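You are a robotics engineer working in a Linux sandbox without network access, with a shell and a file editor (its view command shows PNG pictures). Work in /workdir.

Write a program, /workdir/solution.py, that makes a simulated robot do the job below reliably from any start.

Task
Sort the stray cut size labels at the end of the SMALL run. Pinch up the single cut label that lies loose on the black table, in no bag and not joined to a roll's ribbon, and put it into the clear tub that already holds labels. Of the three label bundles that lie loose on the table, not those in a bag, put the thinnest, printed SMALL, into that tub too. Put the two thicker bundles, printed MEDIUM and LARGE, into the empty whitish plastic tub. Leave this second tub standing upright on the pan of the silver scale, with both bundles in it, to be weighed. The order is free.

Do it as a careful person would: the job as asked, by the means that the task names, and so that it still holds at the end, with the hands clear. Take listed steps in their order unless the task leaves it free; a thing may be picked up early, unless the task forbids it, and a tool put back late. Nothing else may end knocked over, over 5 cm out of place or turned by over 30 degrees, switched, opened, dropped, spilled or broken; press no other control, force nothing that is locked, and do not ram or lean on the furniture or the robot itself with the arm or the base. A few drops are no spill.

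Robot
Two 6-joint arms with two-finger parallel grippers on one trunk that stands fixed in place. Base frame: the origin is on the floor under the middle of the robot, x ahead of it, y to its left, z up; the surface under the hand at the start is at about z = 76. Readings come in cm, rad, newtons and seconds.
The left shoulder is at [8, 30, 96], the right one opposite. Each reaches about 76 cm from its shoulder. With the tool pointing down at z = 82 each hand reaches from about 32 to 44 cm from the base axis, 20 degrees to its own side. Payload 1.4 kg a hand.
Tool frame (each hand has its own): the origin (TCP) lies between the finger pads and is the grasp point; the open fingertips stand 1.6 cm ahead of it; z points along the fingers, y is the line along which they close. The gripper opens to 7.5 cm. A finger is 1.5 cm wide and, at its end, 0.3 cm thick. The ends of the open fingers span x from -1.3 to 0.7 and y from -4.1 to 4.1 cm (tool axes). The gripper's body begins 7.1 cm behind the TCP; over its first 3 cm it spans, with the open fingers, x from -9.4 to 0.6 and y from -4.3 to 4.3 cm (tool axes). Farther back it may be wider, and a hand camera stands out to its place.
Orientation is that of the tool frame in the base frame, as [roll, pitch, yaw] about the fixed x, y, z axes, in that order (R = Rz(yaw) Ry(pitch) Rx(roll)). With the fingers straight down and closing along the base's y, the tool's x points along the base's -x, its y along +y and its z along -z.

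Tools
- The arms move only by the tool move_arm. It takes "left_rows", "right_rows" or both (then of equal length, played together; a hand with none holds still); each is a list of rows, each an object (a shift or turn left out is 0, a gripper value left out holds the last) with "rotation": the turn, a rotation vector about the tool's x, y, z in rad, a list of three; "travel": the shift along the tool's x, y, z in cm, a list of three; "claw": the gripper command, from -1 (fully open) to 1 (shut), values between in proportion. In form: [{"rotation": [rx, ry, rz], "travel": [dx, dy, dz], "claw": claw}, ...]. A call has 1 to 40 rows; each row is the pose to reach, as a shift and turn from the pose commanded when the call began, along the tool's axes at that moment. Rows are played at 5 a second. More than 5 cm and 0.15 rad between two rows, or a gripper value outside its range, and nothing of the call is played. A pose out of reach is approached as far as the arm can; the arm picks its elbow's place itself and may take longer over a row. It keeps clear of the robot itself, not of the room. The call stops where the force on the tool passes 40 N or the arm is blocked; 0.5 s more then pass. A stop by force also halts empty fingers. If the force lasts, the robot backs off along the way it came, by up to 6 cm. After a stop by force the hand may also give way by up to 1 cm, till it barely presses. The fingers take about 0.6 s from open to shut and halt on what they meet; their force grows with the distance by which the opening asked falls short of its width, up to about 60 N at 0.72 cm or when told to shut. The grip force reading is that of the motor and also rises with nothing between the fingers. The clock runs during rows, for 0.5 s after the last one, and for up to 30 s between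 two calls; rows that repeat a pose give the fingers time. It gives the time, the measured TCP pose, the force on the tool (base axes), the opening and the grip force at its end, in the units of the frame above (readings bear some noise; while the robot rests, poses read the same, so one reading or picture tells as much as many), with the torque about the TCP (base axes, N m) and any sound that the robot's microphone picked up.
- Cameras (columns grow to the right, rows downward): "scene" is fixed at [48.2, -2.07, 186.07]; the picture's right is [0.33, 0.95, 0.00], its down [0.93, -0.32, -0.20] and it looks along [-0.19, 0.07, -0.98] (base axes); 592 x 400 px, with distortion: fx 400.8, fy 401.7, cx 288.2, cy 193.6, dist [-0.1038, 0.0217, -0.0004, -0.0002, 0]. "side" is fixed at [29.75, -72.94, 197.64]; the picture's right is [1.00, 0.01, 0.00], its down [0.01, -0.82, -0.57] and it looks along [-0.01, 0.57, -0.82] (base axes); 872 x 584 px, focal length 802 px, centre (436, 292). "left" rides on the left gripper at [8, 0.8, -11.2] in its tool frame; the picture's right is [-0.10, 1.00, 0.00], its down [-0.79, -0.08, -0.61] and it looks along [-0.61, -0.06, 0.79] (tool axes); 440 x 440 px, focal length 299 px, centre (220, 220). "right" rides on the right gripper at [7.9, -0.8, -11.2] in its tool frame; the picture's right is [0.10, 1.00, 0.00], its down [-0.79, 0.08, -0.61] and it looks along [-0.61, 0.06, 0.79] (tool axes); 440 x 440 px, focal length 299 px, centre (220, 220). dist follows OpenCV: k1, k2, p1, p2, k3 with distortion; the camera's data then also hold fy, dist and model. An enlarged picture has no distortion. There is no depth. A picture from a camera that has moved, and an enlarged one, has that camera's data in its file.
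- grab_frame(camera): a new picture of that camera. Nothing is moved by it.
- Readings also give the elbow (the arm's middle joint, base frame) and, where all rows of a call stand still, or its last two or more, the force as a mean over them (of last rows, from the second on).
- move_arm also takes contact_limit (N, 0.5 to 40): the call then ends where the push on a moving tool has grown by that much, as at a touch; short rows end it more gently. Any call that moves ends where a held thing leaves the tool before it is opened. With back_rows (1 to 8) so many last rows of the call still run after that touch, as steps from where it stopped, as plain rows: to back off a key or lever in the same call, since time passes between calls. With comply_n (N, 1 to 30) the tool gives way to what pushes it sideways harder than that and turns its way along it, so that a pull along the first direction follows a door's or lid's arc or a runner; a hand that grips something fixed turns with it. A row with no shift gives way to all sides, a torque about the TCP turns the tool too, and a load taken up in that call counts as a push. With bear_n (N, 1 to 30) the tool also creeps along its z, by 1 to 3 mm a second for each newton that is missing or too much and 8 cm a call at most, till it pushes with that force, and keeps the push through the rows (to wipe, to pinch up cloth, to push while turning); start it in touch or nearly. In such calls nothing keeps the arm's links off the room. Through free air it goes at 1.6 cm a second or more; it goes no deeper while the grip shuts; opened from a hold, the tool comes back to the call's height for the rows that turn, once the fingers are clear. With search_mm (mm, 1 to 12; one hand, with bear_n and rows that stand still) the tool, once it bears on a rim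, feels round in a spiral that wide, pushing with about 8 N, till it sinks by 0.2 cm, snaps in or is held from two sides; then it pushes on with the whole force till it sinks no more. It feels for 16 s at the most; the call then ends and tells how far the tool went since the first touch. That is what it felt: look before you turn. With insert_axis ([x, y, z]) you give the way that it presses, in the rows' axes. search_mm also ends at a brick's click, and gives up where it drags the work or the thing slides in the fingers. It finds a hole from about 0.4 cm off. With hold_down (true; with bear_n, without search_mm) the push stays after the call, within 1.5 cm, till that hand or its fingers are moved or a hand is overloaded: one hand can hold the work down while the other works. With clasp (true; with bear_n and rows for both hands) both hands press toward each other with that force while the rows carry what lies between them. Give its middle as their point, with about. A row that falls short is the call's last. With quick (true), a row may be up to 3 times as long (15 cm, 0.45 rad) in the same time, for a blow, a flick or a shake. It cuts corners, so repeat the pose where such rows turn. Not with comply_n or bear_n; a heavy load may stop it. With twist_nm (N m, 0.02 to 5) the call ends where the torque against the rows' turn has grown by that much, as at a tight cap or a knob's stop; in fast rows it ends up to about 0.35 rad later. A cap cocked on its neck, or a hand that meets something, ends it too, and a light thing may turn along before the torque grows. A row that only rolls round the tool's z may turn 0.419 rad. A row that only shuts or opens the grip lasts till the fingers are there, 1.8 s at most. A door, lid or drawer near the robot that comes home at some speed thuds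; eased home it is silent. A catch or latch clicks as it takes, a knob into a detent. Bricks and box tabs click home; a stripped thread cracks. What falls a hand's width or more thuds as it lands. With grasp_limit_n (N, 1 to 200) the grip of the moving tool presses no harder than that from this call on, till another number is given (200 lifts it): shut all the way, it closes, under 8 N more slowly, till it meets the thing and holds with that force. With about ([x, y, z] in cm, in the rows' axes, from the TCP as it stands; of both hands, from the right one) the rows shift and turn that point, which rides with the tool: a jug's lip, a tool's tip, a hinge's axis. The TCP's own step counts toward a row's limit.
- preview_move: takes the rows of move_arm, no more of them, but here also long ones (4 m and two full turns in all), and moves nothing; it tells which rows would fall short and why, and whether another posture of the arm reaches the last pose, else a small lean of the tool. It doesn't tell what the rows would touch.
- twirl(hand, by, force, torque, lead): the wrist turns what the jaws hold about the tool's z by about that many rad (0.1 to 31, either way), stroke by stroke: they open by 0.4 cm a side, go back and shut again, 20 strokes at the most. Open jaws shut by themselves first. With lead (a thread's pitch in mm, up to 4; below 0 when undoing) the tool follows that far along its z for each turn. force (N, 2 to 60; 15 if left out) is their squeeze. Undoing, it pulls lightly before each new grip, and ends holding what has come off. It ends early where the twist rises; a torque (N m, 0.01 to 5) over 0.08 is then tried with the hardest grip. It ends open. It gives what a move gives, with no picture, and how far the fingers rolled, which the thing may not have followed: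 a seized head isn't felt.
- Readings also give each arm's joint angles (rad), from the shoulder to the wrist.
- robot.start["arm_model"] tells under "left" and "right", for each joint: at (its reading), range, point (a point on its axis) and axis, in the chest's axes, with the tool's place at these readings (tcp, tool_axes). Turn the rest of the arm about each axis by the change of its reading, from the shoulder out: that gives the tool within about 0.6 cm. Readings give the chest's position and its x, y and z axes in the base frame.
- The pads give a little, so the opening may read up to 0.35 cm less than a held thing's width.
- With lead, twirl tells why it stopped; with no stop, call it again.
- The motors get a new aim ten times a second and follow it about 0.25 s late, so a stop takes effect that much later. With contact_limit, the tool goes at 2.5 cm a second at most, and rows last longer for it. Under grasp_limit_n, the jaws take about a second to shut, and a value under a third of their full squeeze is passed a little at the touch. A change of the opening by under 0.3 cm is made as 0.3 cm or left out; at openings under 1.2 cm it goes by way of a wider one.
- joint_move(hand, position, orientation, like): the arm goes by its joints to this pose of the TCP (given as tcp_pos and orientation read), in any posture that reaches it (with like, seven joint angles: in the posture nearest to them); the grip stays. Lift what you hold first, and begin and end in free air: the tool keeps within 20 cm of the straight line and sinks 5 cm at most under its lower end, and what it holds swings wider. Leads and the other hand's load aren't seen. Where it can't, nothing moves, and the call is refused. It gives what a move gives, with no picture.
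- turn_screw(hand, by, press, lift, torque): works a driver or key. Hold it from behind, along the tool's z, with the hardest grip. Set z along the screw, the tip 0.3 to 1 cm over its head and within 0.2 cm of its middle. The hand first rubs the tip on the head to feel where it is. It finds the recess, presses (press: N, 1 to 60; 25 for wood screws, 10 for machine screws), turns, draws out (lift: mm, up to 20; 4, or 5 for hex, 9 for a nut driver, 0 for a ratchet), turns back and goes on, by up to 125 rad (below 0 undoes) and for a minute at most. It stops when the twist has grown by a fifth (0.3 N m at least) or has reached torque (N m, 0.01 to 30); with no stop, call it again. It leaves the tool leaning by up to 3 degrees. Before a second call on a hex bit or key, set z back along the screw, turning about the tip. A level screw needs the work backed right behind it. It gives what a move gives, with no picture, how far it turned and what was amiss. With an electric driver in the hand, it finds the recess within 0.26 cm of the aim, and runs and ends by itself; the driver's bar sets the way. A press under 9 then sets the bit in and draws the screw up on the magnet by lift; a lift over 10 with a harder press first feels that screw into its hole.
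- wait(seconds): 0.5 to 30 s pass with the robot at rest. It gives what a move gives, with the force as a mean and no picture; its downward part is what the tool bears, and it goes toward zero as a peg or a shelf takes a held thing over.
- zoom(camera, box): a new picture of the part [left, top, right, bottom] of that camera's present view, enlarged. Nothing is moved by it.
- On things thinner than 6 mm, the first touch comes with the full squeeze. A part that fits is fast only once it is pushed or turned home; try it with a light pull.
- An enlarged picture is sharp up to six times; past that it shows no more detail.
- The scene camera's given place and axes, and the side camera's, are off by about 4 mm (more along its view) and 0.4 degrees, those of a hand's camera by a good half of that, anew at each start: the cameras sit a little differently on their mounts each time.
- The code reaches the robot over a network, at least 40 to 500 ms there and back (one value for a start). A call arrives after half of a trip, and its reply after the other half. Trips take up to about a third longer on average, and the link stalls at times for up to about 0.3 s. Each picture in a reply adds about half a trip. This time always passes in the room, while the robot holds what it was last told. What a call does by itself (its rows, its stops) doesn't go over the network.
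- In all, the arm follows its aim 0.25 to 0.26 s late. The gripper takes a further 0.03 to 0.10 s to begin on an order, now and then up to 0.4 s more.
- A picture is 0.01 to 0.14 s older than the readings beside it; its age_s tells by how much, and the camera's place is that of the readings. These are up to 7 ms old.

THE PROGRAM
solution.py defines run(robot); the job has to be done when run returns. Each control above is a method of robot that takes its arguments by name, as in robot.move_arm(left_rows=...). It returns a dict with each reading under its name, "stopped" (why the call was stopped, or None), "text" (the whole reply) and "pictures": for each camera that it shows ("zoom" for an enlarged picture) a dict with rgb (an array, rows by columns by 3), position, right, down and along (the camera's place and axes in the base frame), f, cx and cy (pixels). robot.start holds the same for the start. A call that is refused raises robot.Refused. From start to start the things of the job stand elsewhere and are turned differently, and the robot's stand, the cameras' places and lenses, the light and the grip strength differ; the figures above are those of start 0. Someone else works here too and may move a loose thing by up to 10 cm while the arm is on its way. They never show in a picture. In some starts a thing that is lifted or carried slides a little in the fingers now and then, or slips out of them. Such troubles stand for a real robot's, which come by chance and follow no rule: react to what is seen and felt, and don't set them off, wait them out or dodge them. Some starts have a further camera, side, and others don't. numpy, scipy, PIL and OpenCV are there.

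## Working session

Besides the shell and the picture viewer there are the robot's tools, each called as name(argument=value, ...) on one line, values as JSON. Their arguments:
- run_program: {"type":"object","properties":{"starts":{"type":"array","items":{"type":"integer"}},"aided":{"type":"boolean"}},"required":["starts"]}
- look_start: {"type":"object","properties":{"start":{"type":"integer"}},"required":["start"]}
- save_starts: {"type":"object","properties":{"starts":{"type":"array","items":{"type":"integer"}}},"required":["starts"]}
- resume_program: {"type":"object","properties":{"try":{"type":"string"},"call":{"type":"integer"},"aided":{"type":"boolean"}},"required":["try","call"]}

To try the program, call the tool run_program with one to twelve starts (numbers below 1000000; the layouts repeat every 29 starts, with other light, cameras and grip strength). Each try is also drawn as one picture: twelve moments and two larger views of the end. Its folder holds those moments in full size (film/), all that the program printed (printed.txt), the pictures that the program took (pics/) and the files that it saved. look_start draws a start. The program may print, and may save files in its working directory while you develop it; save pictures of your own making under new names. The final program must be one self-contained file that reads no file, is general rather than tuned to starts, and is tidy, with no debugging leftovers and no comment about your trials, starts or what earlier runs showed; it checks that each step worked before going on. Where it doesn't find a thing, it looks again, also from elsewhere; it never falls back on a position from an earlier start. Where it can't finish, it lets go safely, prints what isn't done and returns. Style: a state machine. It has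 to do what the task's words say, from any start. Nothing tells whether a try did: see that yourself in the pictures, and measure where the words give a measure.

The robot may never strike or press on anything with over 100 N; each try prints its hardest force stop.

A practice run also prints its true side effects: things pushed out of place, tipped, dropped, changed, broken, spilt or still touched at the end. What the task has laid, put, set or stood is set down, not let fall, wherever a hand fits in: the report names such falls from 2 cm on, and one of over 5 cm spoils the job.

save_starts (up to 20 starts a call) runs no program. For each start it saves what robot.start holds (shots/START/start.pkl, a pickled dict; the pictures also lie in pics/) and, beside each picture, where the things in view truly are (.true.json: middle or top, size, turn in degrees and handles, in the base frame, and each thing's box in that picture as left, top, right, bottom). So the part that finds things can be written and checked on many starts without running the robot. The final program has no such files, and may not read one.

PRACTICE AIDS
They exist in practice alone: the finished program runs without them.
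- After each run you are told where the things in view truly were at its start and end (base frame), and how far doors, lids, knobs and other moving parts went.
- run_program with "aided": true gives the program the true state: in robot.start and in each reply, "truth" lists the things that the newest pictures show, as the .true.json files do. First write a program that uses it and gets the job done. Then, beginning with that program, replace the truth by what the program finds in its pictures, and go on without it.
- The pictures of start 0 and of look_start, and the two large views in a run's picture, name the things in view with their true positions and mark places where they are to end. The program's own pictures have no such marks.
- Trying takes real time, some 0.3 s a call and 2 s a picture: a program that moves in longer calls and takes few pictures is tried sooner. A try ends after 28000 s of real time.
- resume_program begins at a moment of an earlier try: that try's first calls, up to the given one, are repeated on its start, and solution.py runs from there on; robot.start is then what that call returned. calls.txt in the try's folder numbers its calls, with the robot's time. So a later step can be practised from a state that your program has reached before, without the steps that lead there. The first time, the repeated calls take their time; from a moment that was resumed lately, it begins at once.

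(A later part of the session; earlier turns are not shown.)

```bash
cd /workdir && cat src/p3* src/p4*
```

```text
from p2_vision import *  # BUILD: drop

POINTING_DOWN = np.diag([-1.0, 1.0, -1.0])
FULL_OPENING = 7.5
FINGERTIP = np.array([-0.3, 0.0, 1.6])
TRAVEL_HEIGHT = 96.0


def attitude(yaw, pitch=0.0, roll=0.0):
    """Tool axes: down and turned by yaw. Pitch lowers the camera's side, roll leans the jaws sideways."""
    return turn(yaw * UP) @ turn([0, -pitch, 0]) @ turn([roll, 0, 0]) @ POINTING_DOWN


def claw(opening):
    return float(np.clip(1 - 2 * opening / FULL_OPENING, -1, 1))


class Setback(Exception):
    """A step did not work out as it should."""


class Kinematics:
    """The six moving joints of one arm, from the robot's own model of it."""

    JOINTS = [0, 1, 3, 4, 5, 6]

    def __init__(self, model, chest):
        self.rest, self.limits, self.points, self.axes = (
            np.array(model[key], float)[self.JOINTS] for key in ("at", "range", "point", "axis"))
        self.points += chest
        self.limits[2, 0] = 0.45
        self.tcp = np.array(model["tcp"]) + chest
        self.tool = Rotation.from_matrix(np.array(model["tool_axes"]).T).as_matrix()

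    def azimuth(self, position):
        return np.arctan2(position[1] - self.points[0, 1], position[0] - self.points[0, 0])

    def forward(self, angles):
        rotation, shift, axes, points = np.eye(3), np.zeros(3), [], []
        for axis, point, change in zip(self.axes, self.points, angles - self.rest):
            axes.append(rotation @ axis)
            points.append(rotation @ point + shift)
            rotation = rotation @ turn(axis * change)
            shift = points[-1] - rotation @ point
        position, axes = rotation @ self.tcp + shift, np.array(axes)
        return position, rotation @ self.tool, np.vstack([np.cross(axes, position - points).T, 20 * axes.T])

    def margin(self, position, axes):
        """The least room that any joint has left at this pose; negative if it is out of reach."""
        azimuth = self.azimuth(position)
        angles = np.array([azimuth * self.axes[0, 2], 0.3, 1.8, 0.9, 1.57, 0.0])
        angles[5] = wrap(np.arctan2(-axes[0, 1], axes[1, 1]) - azimuth) * np.sign(self.axes[5, 2])
        for _ in range(25):
            reached, reached_axes, jacobian = self.forward(angles)
            miss = np.concatenate([position - reached, 20 * cv2.Rodrigues(axes @ reached_axes.T)[0].ravel()])
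            if np.abs(miss).max() < 0.05:
                return min((angles - self.limits[:, 0]).min(), (self.limits[:, 1] - angles).min())
            step = jacobian.T @ np.linalg.solve(jacobian @ jacobian.T + 0.5 * np.eye(6), miss)
            angles += step * min(1.0, 0.5 / np.abs(step).max())
        return -1.0


class Arm:
    """One arm. Poses given to it and by it are true ones: the error of its readings is allowed for."""

    def __init__(self, robot, name):
        self.robot, self.name = robot, name
        self.kinematics = Kinematics(robot.start["arm_model"][name], np.array(robot.start["chest position"]))
        self.reply = robot.start
        self.error = np.zeros(4)
        self.covariance = None
        self.doubt()

    def reading(self, key):
        return self.reply[f"{self.name}_{key}"]

    @property
    def opening(self):
        return self.reading("opening")

    def read_pose(self):
        return np.array(self.reading("tcp_pos")), Rotation.from_euler("xyz", self.reading("orientation")).as_matrix()

    def error_frame(self, position):
        """The pose error swings round with the arm; this takes it into the base frame."""
        return block_diag(turn(self.kinematics.azimuth(position) * UP), 1.0)

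    def pose(self):
        position, axes = self.read_pose()
        error = self.error_frame(position) @ self.error
        return position + error[3] * UP, turn(error[:3]) @ axes

    def as_read(self, position, axes):
        error = self.error_frame(position) @ self.error
        return position - error[3] * UP, turn(-error[:3]) @ axes

    def tip(self):
        position, axes = self.pose()
        return position + axes @ FINGERTIP

    def reaches(self, position, axes, room=0.05):
        return self.kinematics.margin(*self.as_read(position, axes)) > room

    def eased(self, position, axes):
        """The axes, leaning outward as far as the wrist needs to reach the position."""
        across = heading(self.kinematics.azimuth(position) - np.pi / 2)
        for lean in np.arange(0, 0.8, 0.04):
            if self.reaches(position, turn(lean * across) @ axes):
                return turn(lean * across) @ axes
        return axes

    def lean_and_yaw(self, position, axes):
        lean = np.cross(-UP, axes[:, 2])
        lean *= np.arccos(np.clip(-axes[2, 2], -1, 1)) / (np.linalg.norm(lean) + 1e-9)
        level = turn(-lean) @ axes
        azimuth = self.kinematics.azimuth(position)
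        return np.append(lean[:2], azimuth + wrap(np.arctan2(-level[0, 1], level[1, 1]) - azimuth))

    def rows(self, position, axes, pace):
        """Rows of a straight, smoothly started and ended move, at about `pace` cm a row."""
        here, here_axes = self.pose()
        first, last = self.lean_and_yaw(here, here_axes), self.lean_and_yaw(position, axes)
        read, read_axes = self.read_pose()
        count = max(np.linalg.norm(position - here) / pace, np.linalg.norm(last - first) / 0.1)
        share = np.linspace(0, 1, int(count) + 3)[1:]
        rows, before = [], (np.zeros(3), np.zeros(3))
        for s in share - 0.1 * np.sin(2 * np.pi * share) / 2:
            point, angles = here + s * (position - here), first + s * (last - first)
            point, facing = self.as_read(point, self.eased(point, turn([*angles[:2], 0]) @ attitude(angles[2])))
            shift, spin = read_axes.T @ (point - read), Rotation.from_matrix(read_axes.T @ facing)
            step = Rotation.from_rotvec(before[1]).inv() * spin
            parts = int(max(step.magnitude() / 0.14, np.linalg.norm(shift - before[0]) / 4.8)) + 1
            for part in np.arange(1, parts + 1) / parts:
                rotation = Rotation.from_rotvec(before[1]) * Rotation.from_rotvec(part * step.as_rotvec())
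                rows.append({"travel": (before[0] + part * (shift - before[0])).tolist(),
                             "rotation": rotation.as_rotvec().tolist()})
            before = shift, spin.as_rotvec()
        return rows

    def play(self, rows, **options):
        before = self.read_pose()[0]
        self.reply = self.robot.move_arm(**{f"{self.name}_rows": rows}, **options)
        moved = np.linalg.norm(self.read_pose()[0] - before)
        self.covariance += np.diag([0.003, 0.003, 0.002, 0.06]) ** 2 * min(moved, 25.0)
        if self.reply["stopped"]: log("   stop", self.name, self.tip().round(1), self.reading("ft_force"), self.opening, self.reply["stopped"][:170])  # BUILD: drop
        return self.reply["stopped"]

    def move(self, position, axes, pace=3.0, within=np.inf, **options):
        """Moves there, then corrects what the soft joints left till it is `within` cm. Returns why it stopped."""
        for _ in range(5):
            rows = self.rows(position, axes, pace)
            stopped = self.play(rows[:40], **options)
            if stopped:
                return stopped
            here, here_axes = self.pose()
            askew = np.linalg.norm(turn_vector(here_axes.T @ self.eased(position, axes)))
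            if len(rows) <= 40 and max(np.linalg.norm(here - position), 7 * askew) < within:
                break
        return None

    def go(self, position, axes, **options):
        """A move through free air."""
        stopped = self.move(position, axes, **options)
        if stopped:
            raise Setback(f"the {self.name} arm {stopped}")

    def feel(self, position, axes, within=0.35):
        """Moves there slowly, giving up where something is in the way. Returns how far short it is."""
        short = np.inf
        for _ in range(4):
            self.move(position, axes, pace=1.5, contact_limit=16)
            before, short = short, np.linalg.norm(self.pose()[0] - position)
            if short < within or before - short < 0.15:
                break
        return short

    def shift(self, offset, **options):
        position, axes = self.pose()
        self.go(position + offset, axes, **options)

    def rise(self):
        """Draws the hand straight up, above everything on the table."""
        below = TRAVEL_HEIGHT - self.pose()[0][2]
        if below > 1.0:
            self.shift(below * UP, pace=2.0, within=1.0)

    def travel(self, position, axes):
        self.rise()
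        self.go(position, axes, within=1.5)

    def park(self):
        """Swings the arm out of the scene camera's way."""
        side = 1 if self.name == "left" else -1
        position = np.array([20.0, 54.0 * side, 99.0])
        if np.linalg.norm(self.pose()[0] - position) > 3:
            self.travel(position, attitude(1.05 * side, 0.17))

    def grip(self, opening, **options):
        return self.play([{"claw": claw(opening)}] * 3, **options)

    def look(self):
        reply = self.robot.grab_frame(camera=self.name)
        if truth(reply): log("     T", truth(reply))  # BUILD: drop
        view = View(reply["pictures"][self.name], self.name, self.read_pose(), self.opening)
        view.correct(self.error_frame(view.tool[0]) @ self.error)
        return view

    def doubt(self):
        """Forgets how sure the error of the readings was."""
        self.covariance = np.diag([0.06, 0.06, 0.03, 0.7]) ** 2

    @property
    def in_doubt(self):
        return self.covariance[0, 0] > 0.05 ** 2

    def sight(self, thing, tolerance, least_support):
        """The thing as this hand sees it, if it is about where expected. This also teaches the readings' error."""
        view = self.look()
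        frame = self.error_frame(view.tool[0])
        error, covariance = frame @ self.error, frame @ self.covariance @ frame.T
        spread = np.sqrt(np.diag(covariance))
        guesses = [np.zeros(4)]
        if self.in_doubt:
            steps = itertools.product(np.linspace(-1.6, 1.6, 5), np.linspace(-1.6, 1.6, 5), [0], (-1.2, 0, 1.2))
            guesses = sorted(np.array(list(steps)), key=np.linalg.norm)
        fits = []
        for guess, searching in [(guesses[0], False)] + [(guess, True) for guess in guesses]:
            view.correct(error + guess * spread)
            seen = thing.search(view) if searching else copy.deepcopy(thing)
            found = fit(view, seen, 0.8, error + guess * spread, covariance)
            if np.linalg.norm(found[0][:3]) < 0.2 and abs(found[0][3]) < 2.2:
                fits.append((seen, *found))
                if seen.support > 0.88:
                    break
        if not fits:
            return None
        seen, error, covariance = max(fits, key=lambda entry: entry[0].support)
        log("  sight", type(thing).__name__, seen.pose[:3].round(2).tolist(), "n", len(fits), "s %.2f" % seen.support, np.degrees(error[:2]).round(1), error[3].round(2), self.tip().round(1))  # BUILD: drop
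        if seen.support < least_support or seen.distance(thing) > tolerance:
            return None
        self.error, self.covariance = frame.T @ error, frame.T @ covariance @ frame
        return seen
from p3_arm import *  # BUILD: drop

Grasp = namedtuple("Grasp", "spin pitch roll shift opening")
Entry = namedtuple("Entry", "offset axes height")
Carry = namedtuple("Carry", "bearing side pitch spin")


def along_outline(corners):
    """Closely spaced points on the closed line through the corners."""
    corners = np.asarray(corners, float)
    return np.vstack([np.linspace(a, b, 2 + int(np.linalg.norm(b - a) / 0.35))
                      for a, b in zip(corners, np.roll(corners, -1, axis=0))])


def box_outline(xs, ys, zs):
    loop = ((0, 0), (0, 1), (1, 1), (1, 0))
    faces = [[(x, ys[i], zs[k]) for i, k in loop] for x in xs] + [[(xs[i], y, zs[k]) for i, k in loop] for y in ys]
    return np.vstack([along_outline(face) for face in faces])


def hand_outline(opening):
    """Points on the fingers, body, camera and wrist, in the tool frame."""
    fingers = [along_outline(face) for side in (-1, 1) for face in finger_corners(opening, side)]
    boxes = [box_outline((-9.4, 0.6), (-4.3, 4.3), (-7.1, -9)), box_outline((-9.4, -7.4), (-1.4, 1.4), (-9, -11)),
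             box_outline((-1.5, 8), (-1.6, 1.6), (-11.5, -12.5)), box_outline((7.1, 10.3), (-2.4, 2.4), (-10.4, -13.6))]
    wrist = [2.9 * heading(angle) + [-4.4, 0, z] for angle in np.arange(0, 6.2, 0.3) for z in np.arange(-20, -9, 1.0)]
    return np.vstack(fingers + boxes + [wrist])


def room(points, obstacles):
    """The least clearance of the points from the obstacles and from the robot's own stand."""
    stand = np.maximum(points[:, 0] - 16, points[:, 2] - 90)
    return min(gaps.min() for gaps in [stand] + [thing.clearance(points) for thing in obstacles])


def span(stack, spin):
    """The stack's size between the jaws."""
    return stack.length if abs(np.sin(spin)) > 0.5 else stack.width


def grasp_pose(stack, grasp):
    """The pose in which the pads close on the stack's sides, and how much of its height they cover."""
    axes = attitude(stack.yaw + grasp.spin, grasp.pitch, grasp.roll)
    lowest_corner = abs(axes[2, 0]) + abs(axes[2, 1]) * grasp.opening / 2
    tip = max(stack.height - 2.0, lowest_corner - 0.1)
    cover = stack.height - tip - abs(axes[2, 1]) * span(stack, grasp.spin) / 2
    depth = max(stack.height - tip, 0) / 2
    middle = stack.place([0, 0, 0]) + (tip + depth) * UP + grasp.shift * heading(stack.yaw + grasp.spin)
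    return middle - axes @ (FINGERTIP + depth / axes[2, 2] * UP), axes, cover


def backed_off(position, axes, height):
    """The point behind the position, along the fingers, that lies higher by so much."""
    return position + axes[:, 2] * height / axes[2, 2]


def grasp_choices(stack):
    if stack.height < 0.5:
        return [Grasp(spin, pitch, 0, 0, 5.6) for spin in (0, np.pi) for pitch in (0, 0.14)]
    leans = itertools.product(np.radians([-10, 0, 10, 20, 30]), np.radians([-21, -14, -7, 0, 7, 14, 21]))
    return [Grasp(spin, pitch, roll, shift, opening)
            for (pitch, roll), spin in itertools.product(leans, np.arange(4) * np.pi / 2)
            for shift in ((0, -1, 1) if span(stack, spin + np.pi / 2) > 5 else (0,))
            for opening in {min(span(stack, spin) + play, 7.3) for play in (1.8, 2.9)}]


def plan_grasp(arm, stack, obstacles):
    """The best reachable grasp, chiefly by the room around the hand on its way in: (merit, grasp)."""
    outlines, rated = {}, []
    obstacles = [thing for thing in obstacles if thing.distance(stack) < 25]
    for grasp in grasp_choices(stack):
        position, axes, cover = grasp_pose(stack, grasp)
        twist = abs(wrap(stack.yaw + grasp.spin - arm.kinematics.azimuth(position)))
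        if twist > 2.1 or (cover < 0.7 and stack.height > 0.5):
            continue
        if grasp.opening not in outlines:
            outlines[grasp.opening] = hand_outline(grasp.opening)
        points = position + outlines[grasp.opening] @ axes.T
        gap = min(room(backed_off(points, axes, height), obstacles) for height in (0, 2, 4.5, 8))
        width = span(stack, grasp.spin)
        merit = min(gap, 1.3) + min(gap, 0.5) + 0.15 * (grasp.opening - width) + 0.5 * min(cover, 1.3)
        cost = 1.3 * abs(grasp.pitch - 0.05 * stack.height) + 2 * abs(grasp.roll) + 0.25 * abs(grasp.shift)
        if gap > -0.3:
            rated.append((merit - cost - 0.1 * twist - (1.0 if width > 5 else 0), grasp))
    for merit, grasp in sorted(rated, reverse=True):
        position, axes, _ = grasp_pose(stack, grasp)
        if all(arm.reaches(backed_off(position, axes, height), axes, 0.08) for height in (0, 7)):
            return merit, grasp
    return -np.inf, None


def plan_entry(arm, tub, floor, load, opening, obstacles):
    """The pose, relative to the tub, that brings the load (points in the tool frame) nearest to rest on the floor."""
    hand = np.vstack([hand_outline(opening), load])
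    azimuth, rated = arm.kinematics.azimuth(tub.top), []
    for swing, pitch, ahead in itertools.product((0, -0.4, 0.4), np.radians(np.arange(14, 39, 3)), np.arange(-0.5, 2.1, 0.5)):
        axes = attitude(azimuth + swing, pitch)
        position = tub.top + ahead * heading(azimuth + swing) - axes @ FINGERTIP
        points, load_heights = position + hand @ axes.T, (position + load @ axes.T)[:, 2]
        sink, deepest = 4.0, load_heights.min() - floor
        while sink < deepest and tub.wall_clearance(points - (sink + 0.2) * UP).min() > 0.5:
            sink = min(sink + 0.2, deepest)
        if room(points - sink * UP, obstacles) > 0.7:
            cost = load_heights.mean() - sink + 0.25 * abs(ahead) + abs(swing) + abs(pitch - 0.42)
            rated.append((cost, Entry(position - sink * UP - tub.top, axes, load_heights.mean() - sink - floor)))
    for _, entry in sorted(rated, key=lambda pair: pair[0]):
        position = tub.top + entry.offset
        if all(arm.reaches(np.append(position[:2], z), entry.axes) for z in (position[2], tub.top[2] + 1)):
            return entry
    return None


def rim_pose(tub, bearing, side, pitch):
    """The pose that pinches the tub's wall at that bearing from its middle."""
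    taper = np.arctan((TUB_BORE + 0.2 - TUB_FOOT) / TUB_HEIGHT)
    axes = turn(taper * heading(bearing + np.pi / 2)) @ attitude(bearing + side * np.pi / 2, pitch)
    return tub.top + TUB_BORE * heading(bearing) - 1.3 * UP, axes


def plan_carry(arm, tub, goal, obstacles):
    """Bearing, side and pitch of a rim pinch, and the tub's turn on its way, that the arm reaches at both ends."""
    hand, rated = hand_outline(3.6), []
    for bearing, side, pitch in itertools.product(np.radians(np.arange(0, 360, 15)), (-1, 1), np.radians([10, 18, 26, 34])):
        position, axes = rim_pose(tub, bearing, side, pitch)
        if abs(wrap(bearing + side * np.pi / 2 - arm.kinematics.azimuth(position))) > 1.7:
            continue
        if room(position + hand @ axes.T, obstacles) < 1.0 or not arm.reaches(position + 4.5 * UP, axes, 0.15):
            continue
        for spin in (0, -0.35, 0.35):
            position, axes = rim_pose(goal, bearing + spin, side, pitch)
            margin = arm.kinematics.margin(position + 2.5 * UP, axes)
            if margin > 0.03:
                rated.append((min(margin, 0.35) - 0.5 * abs(pitch - 0.32) - 0.2 * abs(spin), Carry(bearing, side, pitch, spin)))
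    return max(rated)[1] if rated else None
```

```bash
cd /workdir && cat src/p5*
```

```text
from p4_plan import *  # BUILD: drop


class Scene:
    """Where the things stand, as far as the cameras have shown them."""

    CENTRE, SIZE = (47.0, 0.0), (70.0, 110.0)

    def __init__(self, robot):
        self.robot = robot
        self.view = None
        self.things = {}
        self.seen = set()

    def __getitem__(self, name):
        return self.things[name]

    def note(self, name, thing):
        self.things[name] = thing
        self.seen.add(name)

    def obstacles(self, *besides):
        return [thing for name, thing in self.things.items() if name not in besides and name != "label"]

    def grab(self, camera):
        reply = self.robot.grab_frame(camera=camera)
        if truth(reply): log("     T", truth(reply))  # BUILD: drop
        return View(reply["pictures"][camera], camera)

    def closer(self, view, point, times):
        """An enlarged picture around the point. A hand's view is close enough as it is."""
        if view.tool is not None:
            return view
        size = np.array(view.grey.shape[::-1])
        corner = np.clip(view.project(point) - size / times / 2, 0, size - size / times)
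        box = [int(value) for value in (*corner, *(corner + size / times))]
        return View(self.robot.zoom(camera=view.camera, box=box)["pictures"]["zoom"])

    def survey(self, wanted):
        """Looks over the table with the scene camera."""
        self.view, self.seen = self.grab("scene"), set()
        self.things = {name: thing for name, thing in self.things.items() if not isinstance(thing, Stack)}
        self.scan(self.view, wanted)

    def scan(self, view, wanted):
        """Looks in this view for whatever has not been seen since the survey began."""
        if "scale" not in self.seen:
            self.find_scale(view)
        if not {"label tub", "spare tub"} <= self.seen:
            self.find_tubs(view)
        if "roll" not in self.seen:
            roll = search_outline(view, [Roll(self.CENTRE)], self.CENTRE, self.SIZE)[0]
            if roll.match > 0.6:
                self.note("roll", roll)
        self.find_stacks(view, set(wanted) & {"label", *THICKNESS})

    def unmoved(self, view, name):
        if name not in self.things:
            return False
        thing = copy.deepcopy(self[name])
        fit(view, thing, 0.5)
        return thing.support > 0.5 and thing.distance(self[name]) < 0.3

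    def find_scale(self, view):
        if self.unmoved(view, "scale"):
            return self.seen.add("scale")
        models = [Scale(self.CENTRE, yaw) for yaw in np.radians(np.arange(0, 180, 3))]
        for scale in search_outline(view, models, self.CENTRE, self.SIZE, 3, 0.35):
            close = self.closer(view, scale.top, 2.5)
            fit(close, scale, 1.0)
            contrast = face_display(close, scale)
            log("  scale", scale.pan.round(1), round(scale.match, 2), round(scale.support, 2), np.round(contrast))  # BUILD: drop
            if scale.support > 0.45 and contrast > 25:
                return self.note("scale", scale)

    def off_pan(self, tub):
        return np.linalg.norm(tub.xy - self["scale"].pan[:2]) if "scale" in self.things else np.inf

    def find_tubs(self, view):
        names = ["label tub", "spare tub"]
        self.seen.update(name for name in names if self.unmoved(view, name))
        for tub in search_outline(view, [Tub(self.CENTRE)], self.CENTRE, self.SIZE, 4):
            missing = [name for name in names if name not in self.seen]
            if not missing or any(tub.distance(self[name]) < 8 for name in names if name in self.seen):
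                continue
            if self.off_pan(tub) < 7:
                tub.resize(view.position, TUB_HEIGHT, self["scale"].top[2])
            close = self.closer(view, tub.top, 3.5)
            fit(close, tub, 1.0)
            log("  tub", tub.top.round(1), round(tub.match, 2), round(tub.support, 2), round(clutter(close, tub), 1))  # BUILD: drop
            if set(names) <= set(self.things):
                name = min(names, key=lambda name: tub.distance(self[name]))
            else:
                name = "label tub" if clutter(close, tub) > 2.0 else "spare tub"
            if tub.support > 0.6 and name in missing:
                self.note(name, tub)

    def find_stacks(self, view, wanted):
        for guess in search_stacks(view, Stack(self.CENTRE, 0, 1.5), (40, 0), (50, 104), 10, 0.25):
            if guess.match < (0.75 if wanted <= self.seen else 0.5) or dark_surround(view, guess) < 0.3:
                continue
            if any(self[name].clearance(guess.top[None])[0] < 0 for name in self.seen):
                continue
            close = self.closer(view, guess.top, 5)
            stack = search_stacks(close, guess, guess.xy, 11)[0]
            fit(close, stack, 0.6)
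            words = read_word(close, stack)
            word = max(words, key=words.get)
            name = word if band_redness(close, stack) > 0.08 else "label"
            stack.resize(close.position, THICKNESS.get(name, LABEL_THICKNESS), TABLE)
            fit(close, stack, 0.6)
            dark = dark_surround(close, stack)
            if stack.support > 0.5 and words[word] > 0.45: log("  stack", name, stack.xy.round(1), "m %.2f %.2f s %.2f" % (guess.match, stack.match, stack.support), word, np.round(list(words.values()), 2), "red %.2f dark %.2f" % (band_redness(close, stack), dark))  # BUILD: drop
            loose = dark > 0.7 and stack.support > 0.75 if name == "label" else dark > 0.4 and stack.support > 0.55
            if words[word] > 0.55 and loose and name not in self.seen:
                self.note(name, stack)

    def free_spots(self, near):
        """Places on the bare table, no nearer to its edge than `near`: roomy and close ones first."""
        top = TopView(self.view, self.CENTRE, self.SIZE, TABLE, 0.5)
        grey = ndimage.median_filter(top.grey, 3)
        bare = (grey < 1.5 * np.percentile(grey, 30) + 15) & (top.seen > 0)
        space = ndimage.distance_transform_edt(bare) * top.step
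        merit = np.minimum(space, 9) - 0.15 * np.linalg.norm(top.xy - near, axis=2)
        usable = (space > 5) & (top.xy[..., 0] > near[0] - 1) & (np.abs(top.xy[..., 1]) < 48)
        usable[::2] = usable[:, ::2] = False
        return top.xy[usable][np.argsort(-merit[usable])]
```

```bash
cd /workdir && cat src/p6* && cat dev/x_pinch.py
```

```text
from p5_scene import *  # BUILD: drop
import time  # BUILD: drop

Load = namedtuple("Load", "width outline position axes")

HOME = {"label": "label tub", "SMALL": "label tub", "MEDIUM": "spare tub", "LARGE": "spare tub", "spare tub": "scale"}
ATTEMPTS, SETBACKS = 6, 30


class Job:
    """The state machine. Each state is a method that returns the next state."""

    def __init__(self, robot):
        self.robot = robot
        self.scene = Scene(robot)
        self.arms = [Arm(robot, "left"), Arm(robot, "right")]
        self.todo = set(HOME)
        self.attempts = Counter()
        self.relaid = set()
        self.item = self.load = None

    def run(self):
        state, setbacks = self.survey, 0
        while state:
            log(state.__name__, self.item, max(arm.reply["clock"] for arm in self.arms), round(time.process_time()))  # BUILD: drop
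            try:
                state = state()
            except (Setback, self.robot.Refused) as setback:
                print(f"{self.item or 'start'}: {setback}")
                log("SETBACK", self.item, setback)  # BUILD: drop
                setbacks += 1
                state = self.recover if setbacks < SETBACKS else self.finish

    def arm_for(self, item):
        """The arm on the side of the tub that the item goes into."""
        tub = self.scene[item if item == "spare tub" else HOME[item]]
        return min(self.arms, key=lambda arm: np.linalg.norm(arm.kinematics.points[0] - tub.top))

    def holding(self):
        return self.load is not None and self.arm.opening > 0.4 * self.load.width

    def sight(self, thing, tolerance, least_support):
        seen = self.arm.sight(thing, tolerance, least_support)
        if seen is None:
            raise Setback(f"the {'tub' if isinstance(thing, Tub) else 'item'} is not where it was")
        return seen

    def sight_tub(self, tub, axes):
        """Looks at the tub's rim from before and above it. Returns the tub as this arm sees it."""
        behind = np.append(axes[:2, 0] / np.linalg.norm(axes[:2, 0]), 0)
        self.arm.travel(tub.top + 5 * behind + 8.5 * UP, axes)
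        return self.sight(tub, 2.5, 0.55)

    def survey(self):
        """Takes stock of the table and of what is still to do."""
        for arm in self.arms:
            arm.park()
        self.scene.survey(self.todo)
        self.todo.update(self.scene.seen & set(HOME))
        if "spare tub" in self.scene.seen and self.scene.off_pan(self.scene["spare tub"]) < 1.3:
            self.todo.discard("spare tub")
        return self.choose

    def merit(self, item):
        """How good a moment it is to deal with the item."""
        if item == "label":
            return 100.0
        if item == "spare tub":
            waiting = [name for name in self.todo & {"MEDIUM", "LARGE"} if self.attempts[name] < ATTEMPTS]
            return -100.0 if waiting else 50.0
        if not {item, HOME[item]} <= self.scene.seen:
            return -50.0
        merit, _ = plan_grasp(self.arm_for(item), self.scene[item], self.scene.obstacles(item))
        return max(merit, -20.0) - 0.5 * self.attempts[item]

    def choose(self):
        items = sorted(item for item in self.todo if self.attempts[item] < ATTEMPTS)
        if not items:
            return self.finish
        self.item = max(items, key=self.merit)
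        self.attempts[self.item] += 1
        if not {self.item, HOME[self.item]} <= self.scene.seen:
            return self.search
        return self.prepare

    def search(self):
        """Looks for what the survey missed: with the side camera, then with the hands from several places."""
        needed = {self.item, HOME[self.item]}
        if "side" in self.robot.start["pictures"]:
            self.scene.scan(self.scene.grab("side"), needed)
        for (arm, side), x, y in itertools.product(zip(self.arms, (1, -1)), (32, 46), (32, 10)):
            if needed <= self.scene.seen:
                break
            if y * side * self.arm.pose()[0][1] < 0:
                self.arm.park()
            self.arm = arm
            position = np.array([x, y * side, TRAVEL_HEIGHT + 2])
            arm.travel(position, attitude(arm.kinematics.azimuth(position), 0.1))
            self.scene.scan(arm.look(), needed)
        if not needed <= self.scene.seen:
            raise Setback(f"the {' and the '.join(needed - self.scene.seen)} cannot be found")
        return self.prepare

    def prepare(self):
        """Picks the arm and, if the error of its readings is in doubt, measures it on the tub's rim."""
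        self.arm = self.arm_for(self.item)
        for arm in self.arms:
            if arm is not self.arm:
                arm.park()
        if self.item == "spare tub":
            return self.lift_tub
        if self.arm.in_doubt:
            tub = self.scene[HOME[self.item]]
            self.sight_tub(tub, attitude(self.arm.kinematics.azimuth(tub.top), 0.45))
        return self.pinch_label if self.item == "label" else self.grasp_bundle

    def close_in(self):
        """Brings the open fingers to just over the item, looking at each step. Returns it and the grasp."""
        arm, stack = self.arm, self.scene[self.item]
        merit, grasp = plan_grasp(arm, stack, self.scene.obstacles(self.item))
        log("  grasp", round(merit, 2), grasp and np.round(grasp, 2))  # BUILD: drop
        if grasp is None:
            raise Setback("the hand cannot get at it")
        position, axes, _ = grasp_pose(stack, grasp)
        arm.travel(backed_off(position, axes, TRAVEL_HEIGHT - position[2]), axes)
        arm.grip(grasp.opening)
        stack = self.sight(stack, 2.8, 0.6)
        for above, within in ((4.5, 0.6), (1.0, 0.25)):
            position, axes, cover = grasp_pose(stack, grasp)
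            arm.go(backed_off(position, axes, max(cover, 0) + above), axes, pace=2.0, within=within)
            stack = self.sight(stack, 1.2, 0.6)
        return stack, grasp

    def pinch_label(self):
        """Sets the fingertips on the table beside the label and closes them till it arches and folds."""
        arm = self.arm
        label, grasp = self.close_in()
        position, axes, _ = grasp_pose(label, grasp)
        arm.go(position + 0.7 * UP - 0.2 * heading(label.yaw), axes, pace=1.5, within=0.2)
        arm.play([{}] * 8, bear_n=8)
        log("  bear", arm.tip().round(2), arm.reading("ft_force"))  # BUILD: drop
        for _ in range(4):
            steps = np.arange(arm.opening - 0.31, 1.2, -0.31)
            if len(steps) == 0 or not arm.play([{"claw": claw(step)} for step in steps], bear_n=8):
                break
        arm.grip(0)
        position, axes = arm.pose()
        arm.move(position + 4 * UP, axes, pace=1.0)
        log("  pinched", arm.opening, arm.tip().round(1)); arm.look()  # BUILD: drop
        if arm.opening < 0.06:
            raise Setback("the pinch missed it")
        self.load = Load(0.14, box_outline((-3.1, 2.5), (-0.6, 0.6), (-0.3, 1.6)), position, axes)
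        return self.deposit

    def grasp_bundle(self):
        arm = self.arm
        stack, grasp = self.close_in()
        position, axes, _ = grasp_pose(stack, grasp)
        if arm.feel(position, axes) > 0.8:
            raise Setback("the fingers met something")
        arm.grip(0)
        log("  gripped", arm.opening, arm.tip().round(2)); arm.look()  # BUILD: drop
        if abs(arm.opening - span(stack, grasp.spin)) > 0.6:
            arm.grip(grasp.opening)
            raise Setback("the grip missed it")
        position, axes = arm.pose()
        a, b = stack.length / 2, stack.width / 2
        outline = (stack.place(box_outline((-a, a), (-b, b), (0, 1))) - position) @ axes
        self.load = Load(span(stack, grasp.spin), outline, position, axes)
        arm.go(backed_off(position, axes, TRAVEL_HEIGHT - position[2]), axes, pace=2.0)
        return self.deposit

    def deposit(self):
        """Lowers the held item to the tub's floor, or onto what lies there, and lets go of it."""
        arm, load, home = self.arm, self.load, HOME[self.item]
        tub, opening = self.scene[home], max(load.width + 0.8, 4.2)
        fill = sum(THICKNESS[name] for name in THICKNESS if HOME[name] == home and name not in self.todo)
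        floor = tub.level + fill + (0.7 if home == "label tub" else 0.3)
        entry = plan_entry(arm, tub, floor, load.outline, opening, self.scene.obstacles(self.item, home))
        if entry is None:
            raise Setback("the hand cannot get into the tub")
        fall = entry.height - THICKNESS.get(self.item, 1.6) / 2
        log("  entry", entry.offset.round(1), entry.axes[:, 2].round(2), "fall", round(fall, 2))  # BUILD: drop
        if fall > 1.9 and self.item not in self.relaid:
            self.relaid.add(self.item)
            return self.put_down
        tub = self.sight_tub(tub, entry.axes)
        hang = -(load.outline @ entry.axes.T)[:, 2].min()
        arm.go(tub.top + [*entry.offset[:2], hang + 2.0], entry.axes, within=0.5)
        tub = self.sight(tub, 1.5, 0.5)
        if arm.feel(tub.top + [*entry.offset[:2], -0.5], entry.axes, 0.6) > 1.2:
            raise Setback("the hand met the rim")
        tub = self.sight(tub, 1.0, 0.45)
        arm.go(tub.top + [*entry.offset[:2], -2.0], entry.axes, within=0.25)
        if not self.holding():
            raise Setback("it slipped from the fingers")
        short = arm.feel(tub.top + entry.offset, entry.axes, 0.45)
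        log("  down", round(short, 2), arm.tip().round(2), arm.reading("ft_force"), arm.opening); arm.look()  # BUILD: drop
        if short > 2.5:
            raise Setback("the hand was stopped above the tub's floor")
        arm.grip(opening)
        arm.shift(4.5 * UP, pace=1.0, within=1.0)
        arm.grip(0)
        log("  empty?", arm.opening); arm.look()  # BUILD: drop
        if self.holding():
            raise Setback("it is still between the fingers")
        self.load = None
        self.todo.remove(self.item)
        return self.survey

    def put_down(self):
        """Lays the held item on a roomy spot of the table, where it can be grasped afresh."""
        arm, load = self.arm, self.load
        points = np.vstack([hand_outline(FULL_OPENING), load.outline])
        for spot in self.scene.free_spots(load.position[:2]):
            position = np.append(spot, load.position[2])
            axes = turn((arm.kinematics.azimuth(position) - arm.kinematics.azimuth(load.position)) * UP) @ load.axes
            if room(position + points @ axes.T, self.scene.obstacles(self.item)) > 1.5 and all(
                    arm.reaches(position + height * UP, axes, 0.15) for height in (0, 8)):
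                break
        else:
            position, axes = load.position, load.axes
        log("  spot", position.round(1))  # BUILD: drop
        arm.travel(backed_off(position, axes, TRAVEL_HEIGHT - position[2]), axes)
        arm.go(backed_off(position, axes, 2.5), axes, pace=2.0, within=0.8)
        arm.feel(position, axes, 0.5)
        arm.grip(max(load.width + 1.5, 4.2))
        self.load = None
        arm.go(backed_off(position, axes, 7), axes, pace=2.0)
        return self.survey

    def lift_tub(self):
        """Pinches the spare tub's wall at the rim and lifts it a little higher than the pan."""
        arm, scale, tub = self.arm, self.scene["scale"], self.scene["spare tub"]
        goal = Tub(scale.pan, scale.top[2])
        carry = plan_carry(arm, tub, goal, self.scene.obstacles("spare tub"))
        log("  carry", carry and np.round(carry, 2))  # BUILD: drop
        if carry is None:
            raise Setback("the arm cannot take it to the scale")
        seen = self.sight_tub(tub, attitude(carry.bearing + carry.side * np.pi / 2, 0.45))
        arm.grip(3.6)
        for above, within in ((5.5, 0.6), (3.8, 0.3)):
            position, axes = rim_pose(seen, *carry[:3])
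            arm.go(position + above * UP, axes, within=within)
            seen = self.sight(seen, 1.5, 0.45)
        if arm.feel(*rim_pose(seen, *carry[:3])) > 0.8:
            raise Setback("the fingers met the rim")
        arm.grip(0)
        log("  rim gripped", arm.opening, arm.tip().round(2))  # BUILD: drop
        if not 0.1 < arm.opening < 1.2:
            arm.grip(3.6)
            raise Setback("the grip missed the rim")
        position, axes = arm.pose()
        spun = turn(carry.spin * UP)
        self.load = Load(0.3, None, goal.top + (seen.top - tub.top) + spun @ (position - seen.top), spun @ axes)
        arm.go(position + (goal.level - tub.level + 2.4) * UP, axes, pace=1.0, within=0.6)
        arm.look()  # BUILD: drop
        return self.stand_tub

    def stand_tub(self):
        arm, position, axes = self.arm, self.load.position, self.load.axes
        arm.go(position + 2.4 * UP, axes, pace=1.2, within=0.6)
        arm.go(position + 1.5 * UP, axes, pace=1.0, within=0.3)
        arm.look()  # BUILD: drop
        if not self.holding():
            raise Setback("it slipped from the fingers")
        short = arm.feel(position - 0.2 * UP, axes, 0.6)
        log("  set", round(short, 2), arm.reading("ft_force"))  # BUILD: drop
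        arm.grip(3.0)
        self.load = None
        arm.shift(4 * UP, pace=1.2)
        arm.look()  # BUILD: drop
        return self.survey

    def recover(self):
        """After a setback: goes on with what is still in the hand, or else starts afresh."""
        arm = self.arm
        if self.holding() and self.item != "spare tub":
            self.attempts[self.item] += 1
            arm.park()
            self.scene.survey({HOME[self.item]})
            return self.deposit if self.attempts[self.item] <= ATTEMPTS else self.put_down
        if self.holding():
            arm.play([{}] * 15, bear_n=3)
        self.load = None
        if arm.opening < 3.0:
            arm.grip(3.6)
        arm.rise()
        arm.doubt()
        return self.survey

    def finish(self):
        for item in sorted(self.todo):
            print(f"Not done: the {item} is not at the {HOME[item]}.")
        if not self.todo:
            print("Done.")


def run(robot):
    Job(robot).run()

def grasp_choices(stack):
    return [Grasp(spin, 0, 0, 0, OPEN) for spin in (np.pi / 2, -np.pi / 2)]
OPEN, FORCE = 4.2, 24
def lab(r):
    for t in r.get('truth', []):
        if 'single' in t['name']: return f"{t['centre']} top {t['top_z']} open {t['lies_open']}"
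class X(Job):
    def pinch_label(self):
        arm = self.arm
        label, grasp = self.close_in()
        position, axes, _ = grasp_pose(label, grasp)
        arm.go(position + 0.5 * UP, axes, pace=1.5, within=0.15)
        arm.play([{}] * 14, bear_n=FORCE)
        log("X bear", (arm.tip() - label.top).round(2), arm.reading("ft_force"), arm.opening)
        for _ in range(4):
            steps = np.arange(arm.opening - 0.31, 1.2, -0.31)
            if len(steps) == 0 or not arm.play([{"claw": claw(step)} for step in steps], bear_n=FORCE):
                break
        log("X part", arm.opening, arm.reading("ft_force"), lab(self.robot.grab_frame(camera='right')))
        arm.grip(0)
        log("X shut", arm.opening, arm.reading("ft_force"), (arm.tip() - label.top).round(2))
        position, axes = arm.pose()
        arm.move(position + 8 * UP, axes, pace=1.0)
        log("X lifted", arm.opening, arm.tip().round(1), lab(self.robot.grab_frame(camera='right')))
        return None
    def finish(self): return None
def run(robot):
    X(robot).run()
```

```bash
cd /workdir && cat src/p1_geometry.py && cat dev/build.py && ls dev && cat dev/mont.py && cat dev/rep.py
```

```text
import copy
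import itertools
from collections import Counter, namedtuple

import cv2
import numpy as np
from scipy import ndimage
from scipy.linalg import block_diag
from scipy.spatial.transform import Rotation

def log(*a): print(*a, file=open("log.txt", "a"))  # BUILD: drop
def truth(reply, keys=("single", "bundle", "tub")): return " ".join(t["name"].replace("bundle of ", "")[:9] + str(t["centre"]).replace(" ", "") + str(t.get("tilt") or "") for t in reply.get("truth", []) if any(k in t["name"] for k in keys))  # BUILD: drop
UP = np.array([0.0, 0.0, 1.0])
TABLE = 76.0
LABEL_LENGTH, LABEL_WIDTH, LABEL_THICKNESS = 5.6, 3.5, 0.03
BAR_FROM, BAR_TO, BAR_HALF = 0.33, 1.05, 1.58
TUB_HEIGHT, TUB_RIM, TUB_BORE, TUB_FOOT, TUB_LIP = 11.8, 7.35, 6.95, 6.3, 0.35


def turn(vector):
    """Rotation matrix of a rotation vector."""
    return cv2.Rodrigues(np.asarray(vector, float))[0]


def turn_vector(matrix):
    return Rotation.from_matrix(matrix).as_rotvec()


def heading(angle):
    return np.array([np.cos(angle), np.sin(angle), 0.0])


def wrap(angle):
    return (angle + np.pi) % (2 * np.pi) - np.pi


def finger_corners(opening, side):
    """The outlines of a finger's inner and outer face in the tool frame."""
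    profile = [(0.7, 1.6, 0.35), (-1.3, 1.6, 0.35), (-5.7, -4.0, 1.8), (-9.4, -5.9, 2.4),
               (-9.4, -7.0, 2.4), (0.7, -7.0, 2.4), (0.7, -5.9, 2.4)]
    return np.array([[(x, side * (opening / 2 + outer * thick), z) for x, z, thick in profile] for outer in (0, 1)])


class View:
    """A picture and its camera. A hand camera's view also knows the tool that carries it."""

    def __init__(self, picture, camera=None, tool=None, opening=None):
        self.camera = camera
        self.rgb = picture["rgb"].astype(np.float32)
        self.grey = self.rgb.mean(axis=2)
        self.position = np.array(picture["position"], float)
        self.axes = np.array([picture["right"], picture["down"], picture["along"]], float)
        self.focal = np.array([picture["f"], picture.get("fy", picture["f"])], float)
        self.centre = np.array([picture["cx"], picture["cy"]], float) - 0.5
        self.distortion = picture.get("dist")
        self.tool, self.opening = tool, opening
        self.read = self.position, self.axes
        self.open = np.ones(self.grey.shape, np.uint8)
        if tool is not None:
            self.mask_fingers()

    def mask_fingers(self):
        tcp, axes = self.tool
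        body = np.array([(x, y, z) for x in (0.7, -9.4) for y in (-7, 7) for z in (-6.3, -11)])
        for part in (finger_corners(self.opening, -1), finger_corners(self.opening, 1), body):
            outline = cv2.convexHull(self.project(tcp + part.reshape(-1, 3) @ axes.T).astype(np.int32))
            cv2.fillConvexPoly(self.open, outline, 0)
        self.open = cv2.erode(self.open, np.ones((9, 9), np.uint8))

    def correct(self, error):
        """Puts the camera where it is if the hand is turned by error[:3] and higher by error[3] than read."""
        tcp, rotation = self.tool[0], turn(error[:3])
        self.position = tcp + error[3] * UP + rotation @ (self.read[0] - tcp)
        self.axes = self.read[1] @ rotation.T

    def project(self, points):
        local = (np.asarray(points, float) - self.position) @ self.axes.T
        flat = local[..., :2] / np.maximum(local[..., 2:], 0.5)
        if self.distortion is not None:
            k1, k2, p1, p2 = self.distortion[:4]
            x, y = flat[..., 0], flat[..., 1]
            r2 = x * x + y * y
            gain = 1 + k1 * r2 + k2 * r2 * r2
            flat = np.stack([x * gain + 2 * p1 * x * y + p2 * (r2 + 2 * x * x),
                             y * gain + p1 * (r2 + 2 * y * y) + 2 * p2 * x * y], axis=-1)
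        return flat * self.focal + self.centre

    def sample(self, image, pixels, outside=0):
        pixels = pixels.astype(np.float32)
        grid = pixels if pixels.ndim == 3 else pixels[None]
        values = cv2.remap(image, grid, None, cv2.INTER_LINEAR, borderValue=outside)
        return values if pixels.ndim == 3 else values[0]

    def sees(self, pixels):
        return self.sample(self.open, pixels) > 0

    def pixel_size(self, point):
        return np.linalg.norm(point - self.position) / self.focal[0]
import sys,glob
keep='--dev' in sys.argv
parts=[]
for f in sorted(glob.glob('/workdir/src/p*.py')):
    L=[l for l in open(f).read().split('\n') if not('# BUILD: drop' in l and (not keep or l.startswith('from p')))]
    parts.append('\n'.join(L).strip('\n'))
open('/workdir/solution.py','w').write('\n\n\n'.join(parts)+'\n')
__pycache__
build.py
fit0.py
fp.json
lay.py
lib.py
mont.py
rep.py
summ.py
t_first.py
t_id.py
t_lip.py
t_plan.py
t_scene.py
t_zoom.py
vis0.py
x_pinch.py
import sys,cv2,numpy as np
def mont(ims,cols,out,labels=None):
    h=max(i.shape[0] for i in ims); w=max(i.shape[1] for i in ims)
    rows=(len(ims)+cols-1)//cols
    M=np.zeros((rows*h,cols*w,3),np.uint8)
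    for k,i in enumerate(ims):
        i=i.copy()
        if i.ndim==2: i=cv2.cvtColor(i,cv2.COLOR_GRAY2BGR)
        if labels: cv2.putText(i,str(labels[k]),(4,16),0,0.55,(0,255,255),2)
        M[k//cols*h:k//cols*h+i.shape[0],k%cols*w:k%cols*w+i.shape[1]]=i
    cv2.imwrite(out,M)
if __name__=='__main__':
    cam=sys.argv[1]; cols=int(sys.argv[2]); ss=[int(x) for x in sys.argv[3:]]
    mont([cv2.imread(f'shots/{s}/pics/000_{cam}.png') for s in ss],cols,'v/m.png',ss)
import sys,json,pickle,glob,os; sys.path.insert(0,'/workdir'); sys.path.insert(0,'/workdir/dev')
from solution import *
from mont import mont
def pic(f):
    d=json.load(open(f[:-4]+'.json')); d['rgb']=cv2.imread(f)[:,:,::-1].copy(); return d
_S=pickle.load(open('/workdir/shots/0/start.pkl','rb'))
def hview(f,opening=7.5):
    h='left' if 'left' in f else 'right'; d=pic(f); c0=_S['pictures'][h]
    p0=np.array(_S[h+'_tcp_pos']); R0=Rotation.from_euler('xyz',_S[h+'_orientation']).as_matrix()
    C0=np.array([c0['right'],c0['down'],c0['along']]).T; C=np.array([d['right'],d['down'],d['along']]).T
    R=C@C0.T@R0; p=np.array(d['position'])-R@R0.T@(np.array(c0['position'])-p0)
    return View(d,h,(p,R),opening)
def overlay(v,t,k=2):
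    im=cv2.resize(v.rgb[:,:,::-1].astype(np.uint8),None,fx=k,fy=k,interpolation=cv2.INTER_CUBIC)
    e=t.edges(v.position); px=v.project(t.place(e[:,:3]))
    for q in px: cv2.circle(im,tuple(np.round((q+0.5)*k-0.5).astype(int).clip(-999,9999).tolist()),1,(0,0,255),-1)
    return im
```

```bash
cd /workdir && ls runs | tail -20; for s in 6 7 8 9; do echo == $s; grep -v "^     T" runs/015_start$s/log.txt | tail -12; done
```

```text
009_start7
009_start8
009_start9
010_start4
011_start0
011_start1
011_start2
011_start3
011_start5
011_start6
012_start3
013_start3
014_start27
014_start3
014_start5
014_start6
015_start6
015_start7
015_start8
015_start9
== 6
prepare label 9.1 2
  sight Tub [52.65, -28.86, 0.0] n 2 s 0.88 [ 0.6 -1.5] 0.62 [ 48.7 -29.7  95.2]
pinch_label label 14.9 2
  grasp 0.56 [1.57 0.   0.   0.   4.2 ]
  sight Stack [32.42, -29.94, 5.63] n 1 s 1.00 [ 0.3 -1.6] 0.17 [ 33.8 -30.4  94.2]
  sight Stack [32.39, -29.87, 5.63] n 1 s 0.99 [ 0.3 -1.5] -0.05 [ 32.2 -30.   81. ]
  sight Stack [32.4, -29.83, 5.63] n 1 s 1.00 [ 0.3 -1.5] -0.04 [ 32.4 -29.9  76.9]
X bear [ 0.54  0.05 -0.13] [-2.2, 1.2, 25.4] 4.22
   stop right [ 32.1 -29.7  76.1] [0.9, 0.5, 0.6] 1.29 stopped in row 9 (right hand): the held thing left the tool; the commanded pose is now the measured one
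X part 1.29 [0.9, 0.5, 0.6] [32.1, -30.0, 76.2] top 77.1 open 1.0
X shut 0.15 [1.7, -0.2, 0.8] [0.1  0.21 0.04]
X lifted 0.15 [ 32.2 -29.7  83.5] [31.9, -29.8, 83.1] top 84.5 open 0.45
== 7
prepare label 32.8 6
  sight Tub [47.09, -23.85, 0.0] n 76 s 0.87 [1.1 0.7] 0.12 [ 42.9 -24.2  95.3]
pinch_label label 35.2 7
  grasp 0.58 [1.57 0.   0.   0.   4.2 ]
  sight Stack [27.2, -24.9, 5.67] n 1 s 1.00 [0.8 1. ] -0.37 [ 27.  -25.1  94.1]
  sight Stack [27.25, -25.02, 5.66] n 1 s 1.00 [0.6 1.1] -0.57 [ 27.3 -24.9  80.8]
  sight Stack [27.25, -25.11, 5.66] n 1 s 0.98 [0.5 1.1] -0.54 [ 27.2 -25.   77.1]
X bear [ 0.    0.01 -0.65] [-2.2, 0.7, 26.0] 4.19
   stop right [ 26.8 -25.2  75.6] [0.8, -0.9, 1.5] 1.27 stopped in row 9 (right hand): the held thing left the tool; the commanded pose is now the measured one
X part 1.27 [0.8, -0.9, 1.5] [27.5, -25.3, 76.2] top 77.1 open 0.86
X shut 0.0 [-1.4, -0.1, 1.8] [-0.02  0.03 -0.5 ]
X lifted 0.0 [ 26.9 -25.2  83.1] [27.5, -25.3, 76.3] top 77.6 open 0.86
== 8
choose None 10.0 2
prepare label 10.0 2
  sight Tub [53.01, -23.96, 0.0] n 76 s 0.84 [ 1.  -1.4] 0.66 [ 48.6 -24.5  95.2]
pinch_label label 19.6 3
  grasp 0.58 [1.57 0.   0.   0.   4.2 ]
  sight Stack [32.7, -25.07, 5.64] n 1 s 0.99 [ 0.9 -1.3] 0.17 [ 33.6 -24.5  94. ]
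  sight Stack [32.6, -25.05, 5.63] n 1 s 0.99 [ 0.8 -1.2] -0.02 [ 32.7 -24.9  81. ]
  sight Stack [32.57, -24.95, 5.63] n 1 s 0.98 [ 0.8 -1.2] -0.02 [ 32.7 -25.   77. ]
X bear [ 0.04 -0.11 -0.03] [-3.2, 0.4, 25.7] 4.19
X part 1.49 [-1.4, 2.0, 26.2] [32.6, -25.1, 76.2] top 77.0 open 0.81
X shut 0.7 [-1.5, 1.5, 25.6] [ 0.   -0.18 -0.01]
X lifted 0.11 [ 31.8 -25.4  80.5] [31.9, -25.3, 80.2] top 81.4 open 0.61
== 9
prepare label 10.2 2
  sight Tub [47.3, -24.35, 0.0] n 76 s 0.82 [-1.7 -3. ] 0.41 [ 43.5 -25.   95.2]
pinch_label label 20.3 3
  grasp 0.59 [1.57 0.   0.   0.   4.2 ]
  sight Stack [27.45, -25.66, 5.6] n 1 s 1.00 [-1.5 -3.1] -0.1 [ 28.2 -24.6  94.1]
  sight Stack [27.08, -25.72, 5.6] n 1 s 0.99 [-1.8 -2.8] -0.34 [ 27.4 -25.4  80.9]
  sight Stack [27.01, -25.74, 5.6] n 1 s 0.98 [-1.9 -2.6] -0.33 [ 27.  -25.7  77. ]
X bear [ 0.13  0.02 -0.43] [-4.5, 1.7, 25.9] 4.15
   stop right [ 27.2 -26.1  75.8] [0.4, 1.4, 2.0] 1.12 stopped in row 9 (right hand): the held thing left the tool; the commanded pose is now the measured one
X part 1.12 [0.4, 1.4, 2.0] [27.4, -25.2, 76.3] top 77.1 open 1.0
X shut 0.07 [0.0, 1.2, 0.9] [ 0.56 -0.17 -0.35]
X lifted 0.07 [ 27.1 -26.   83.3] [27.5, -25.3, 76.3] top 77.1 open 0.91
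```

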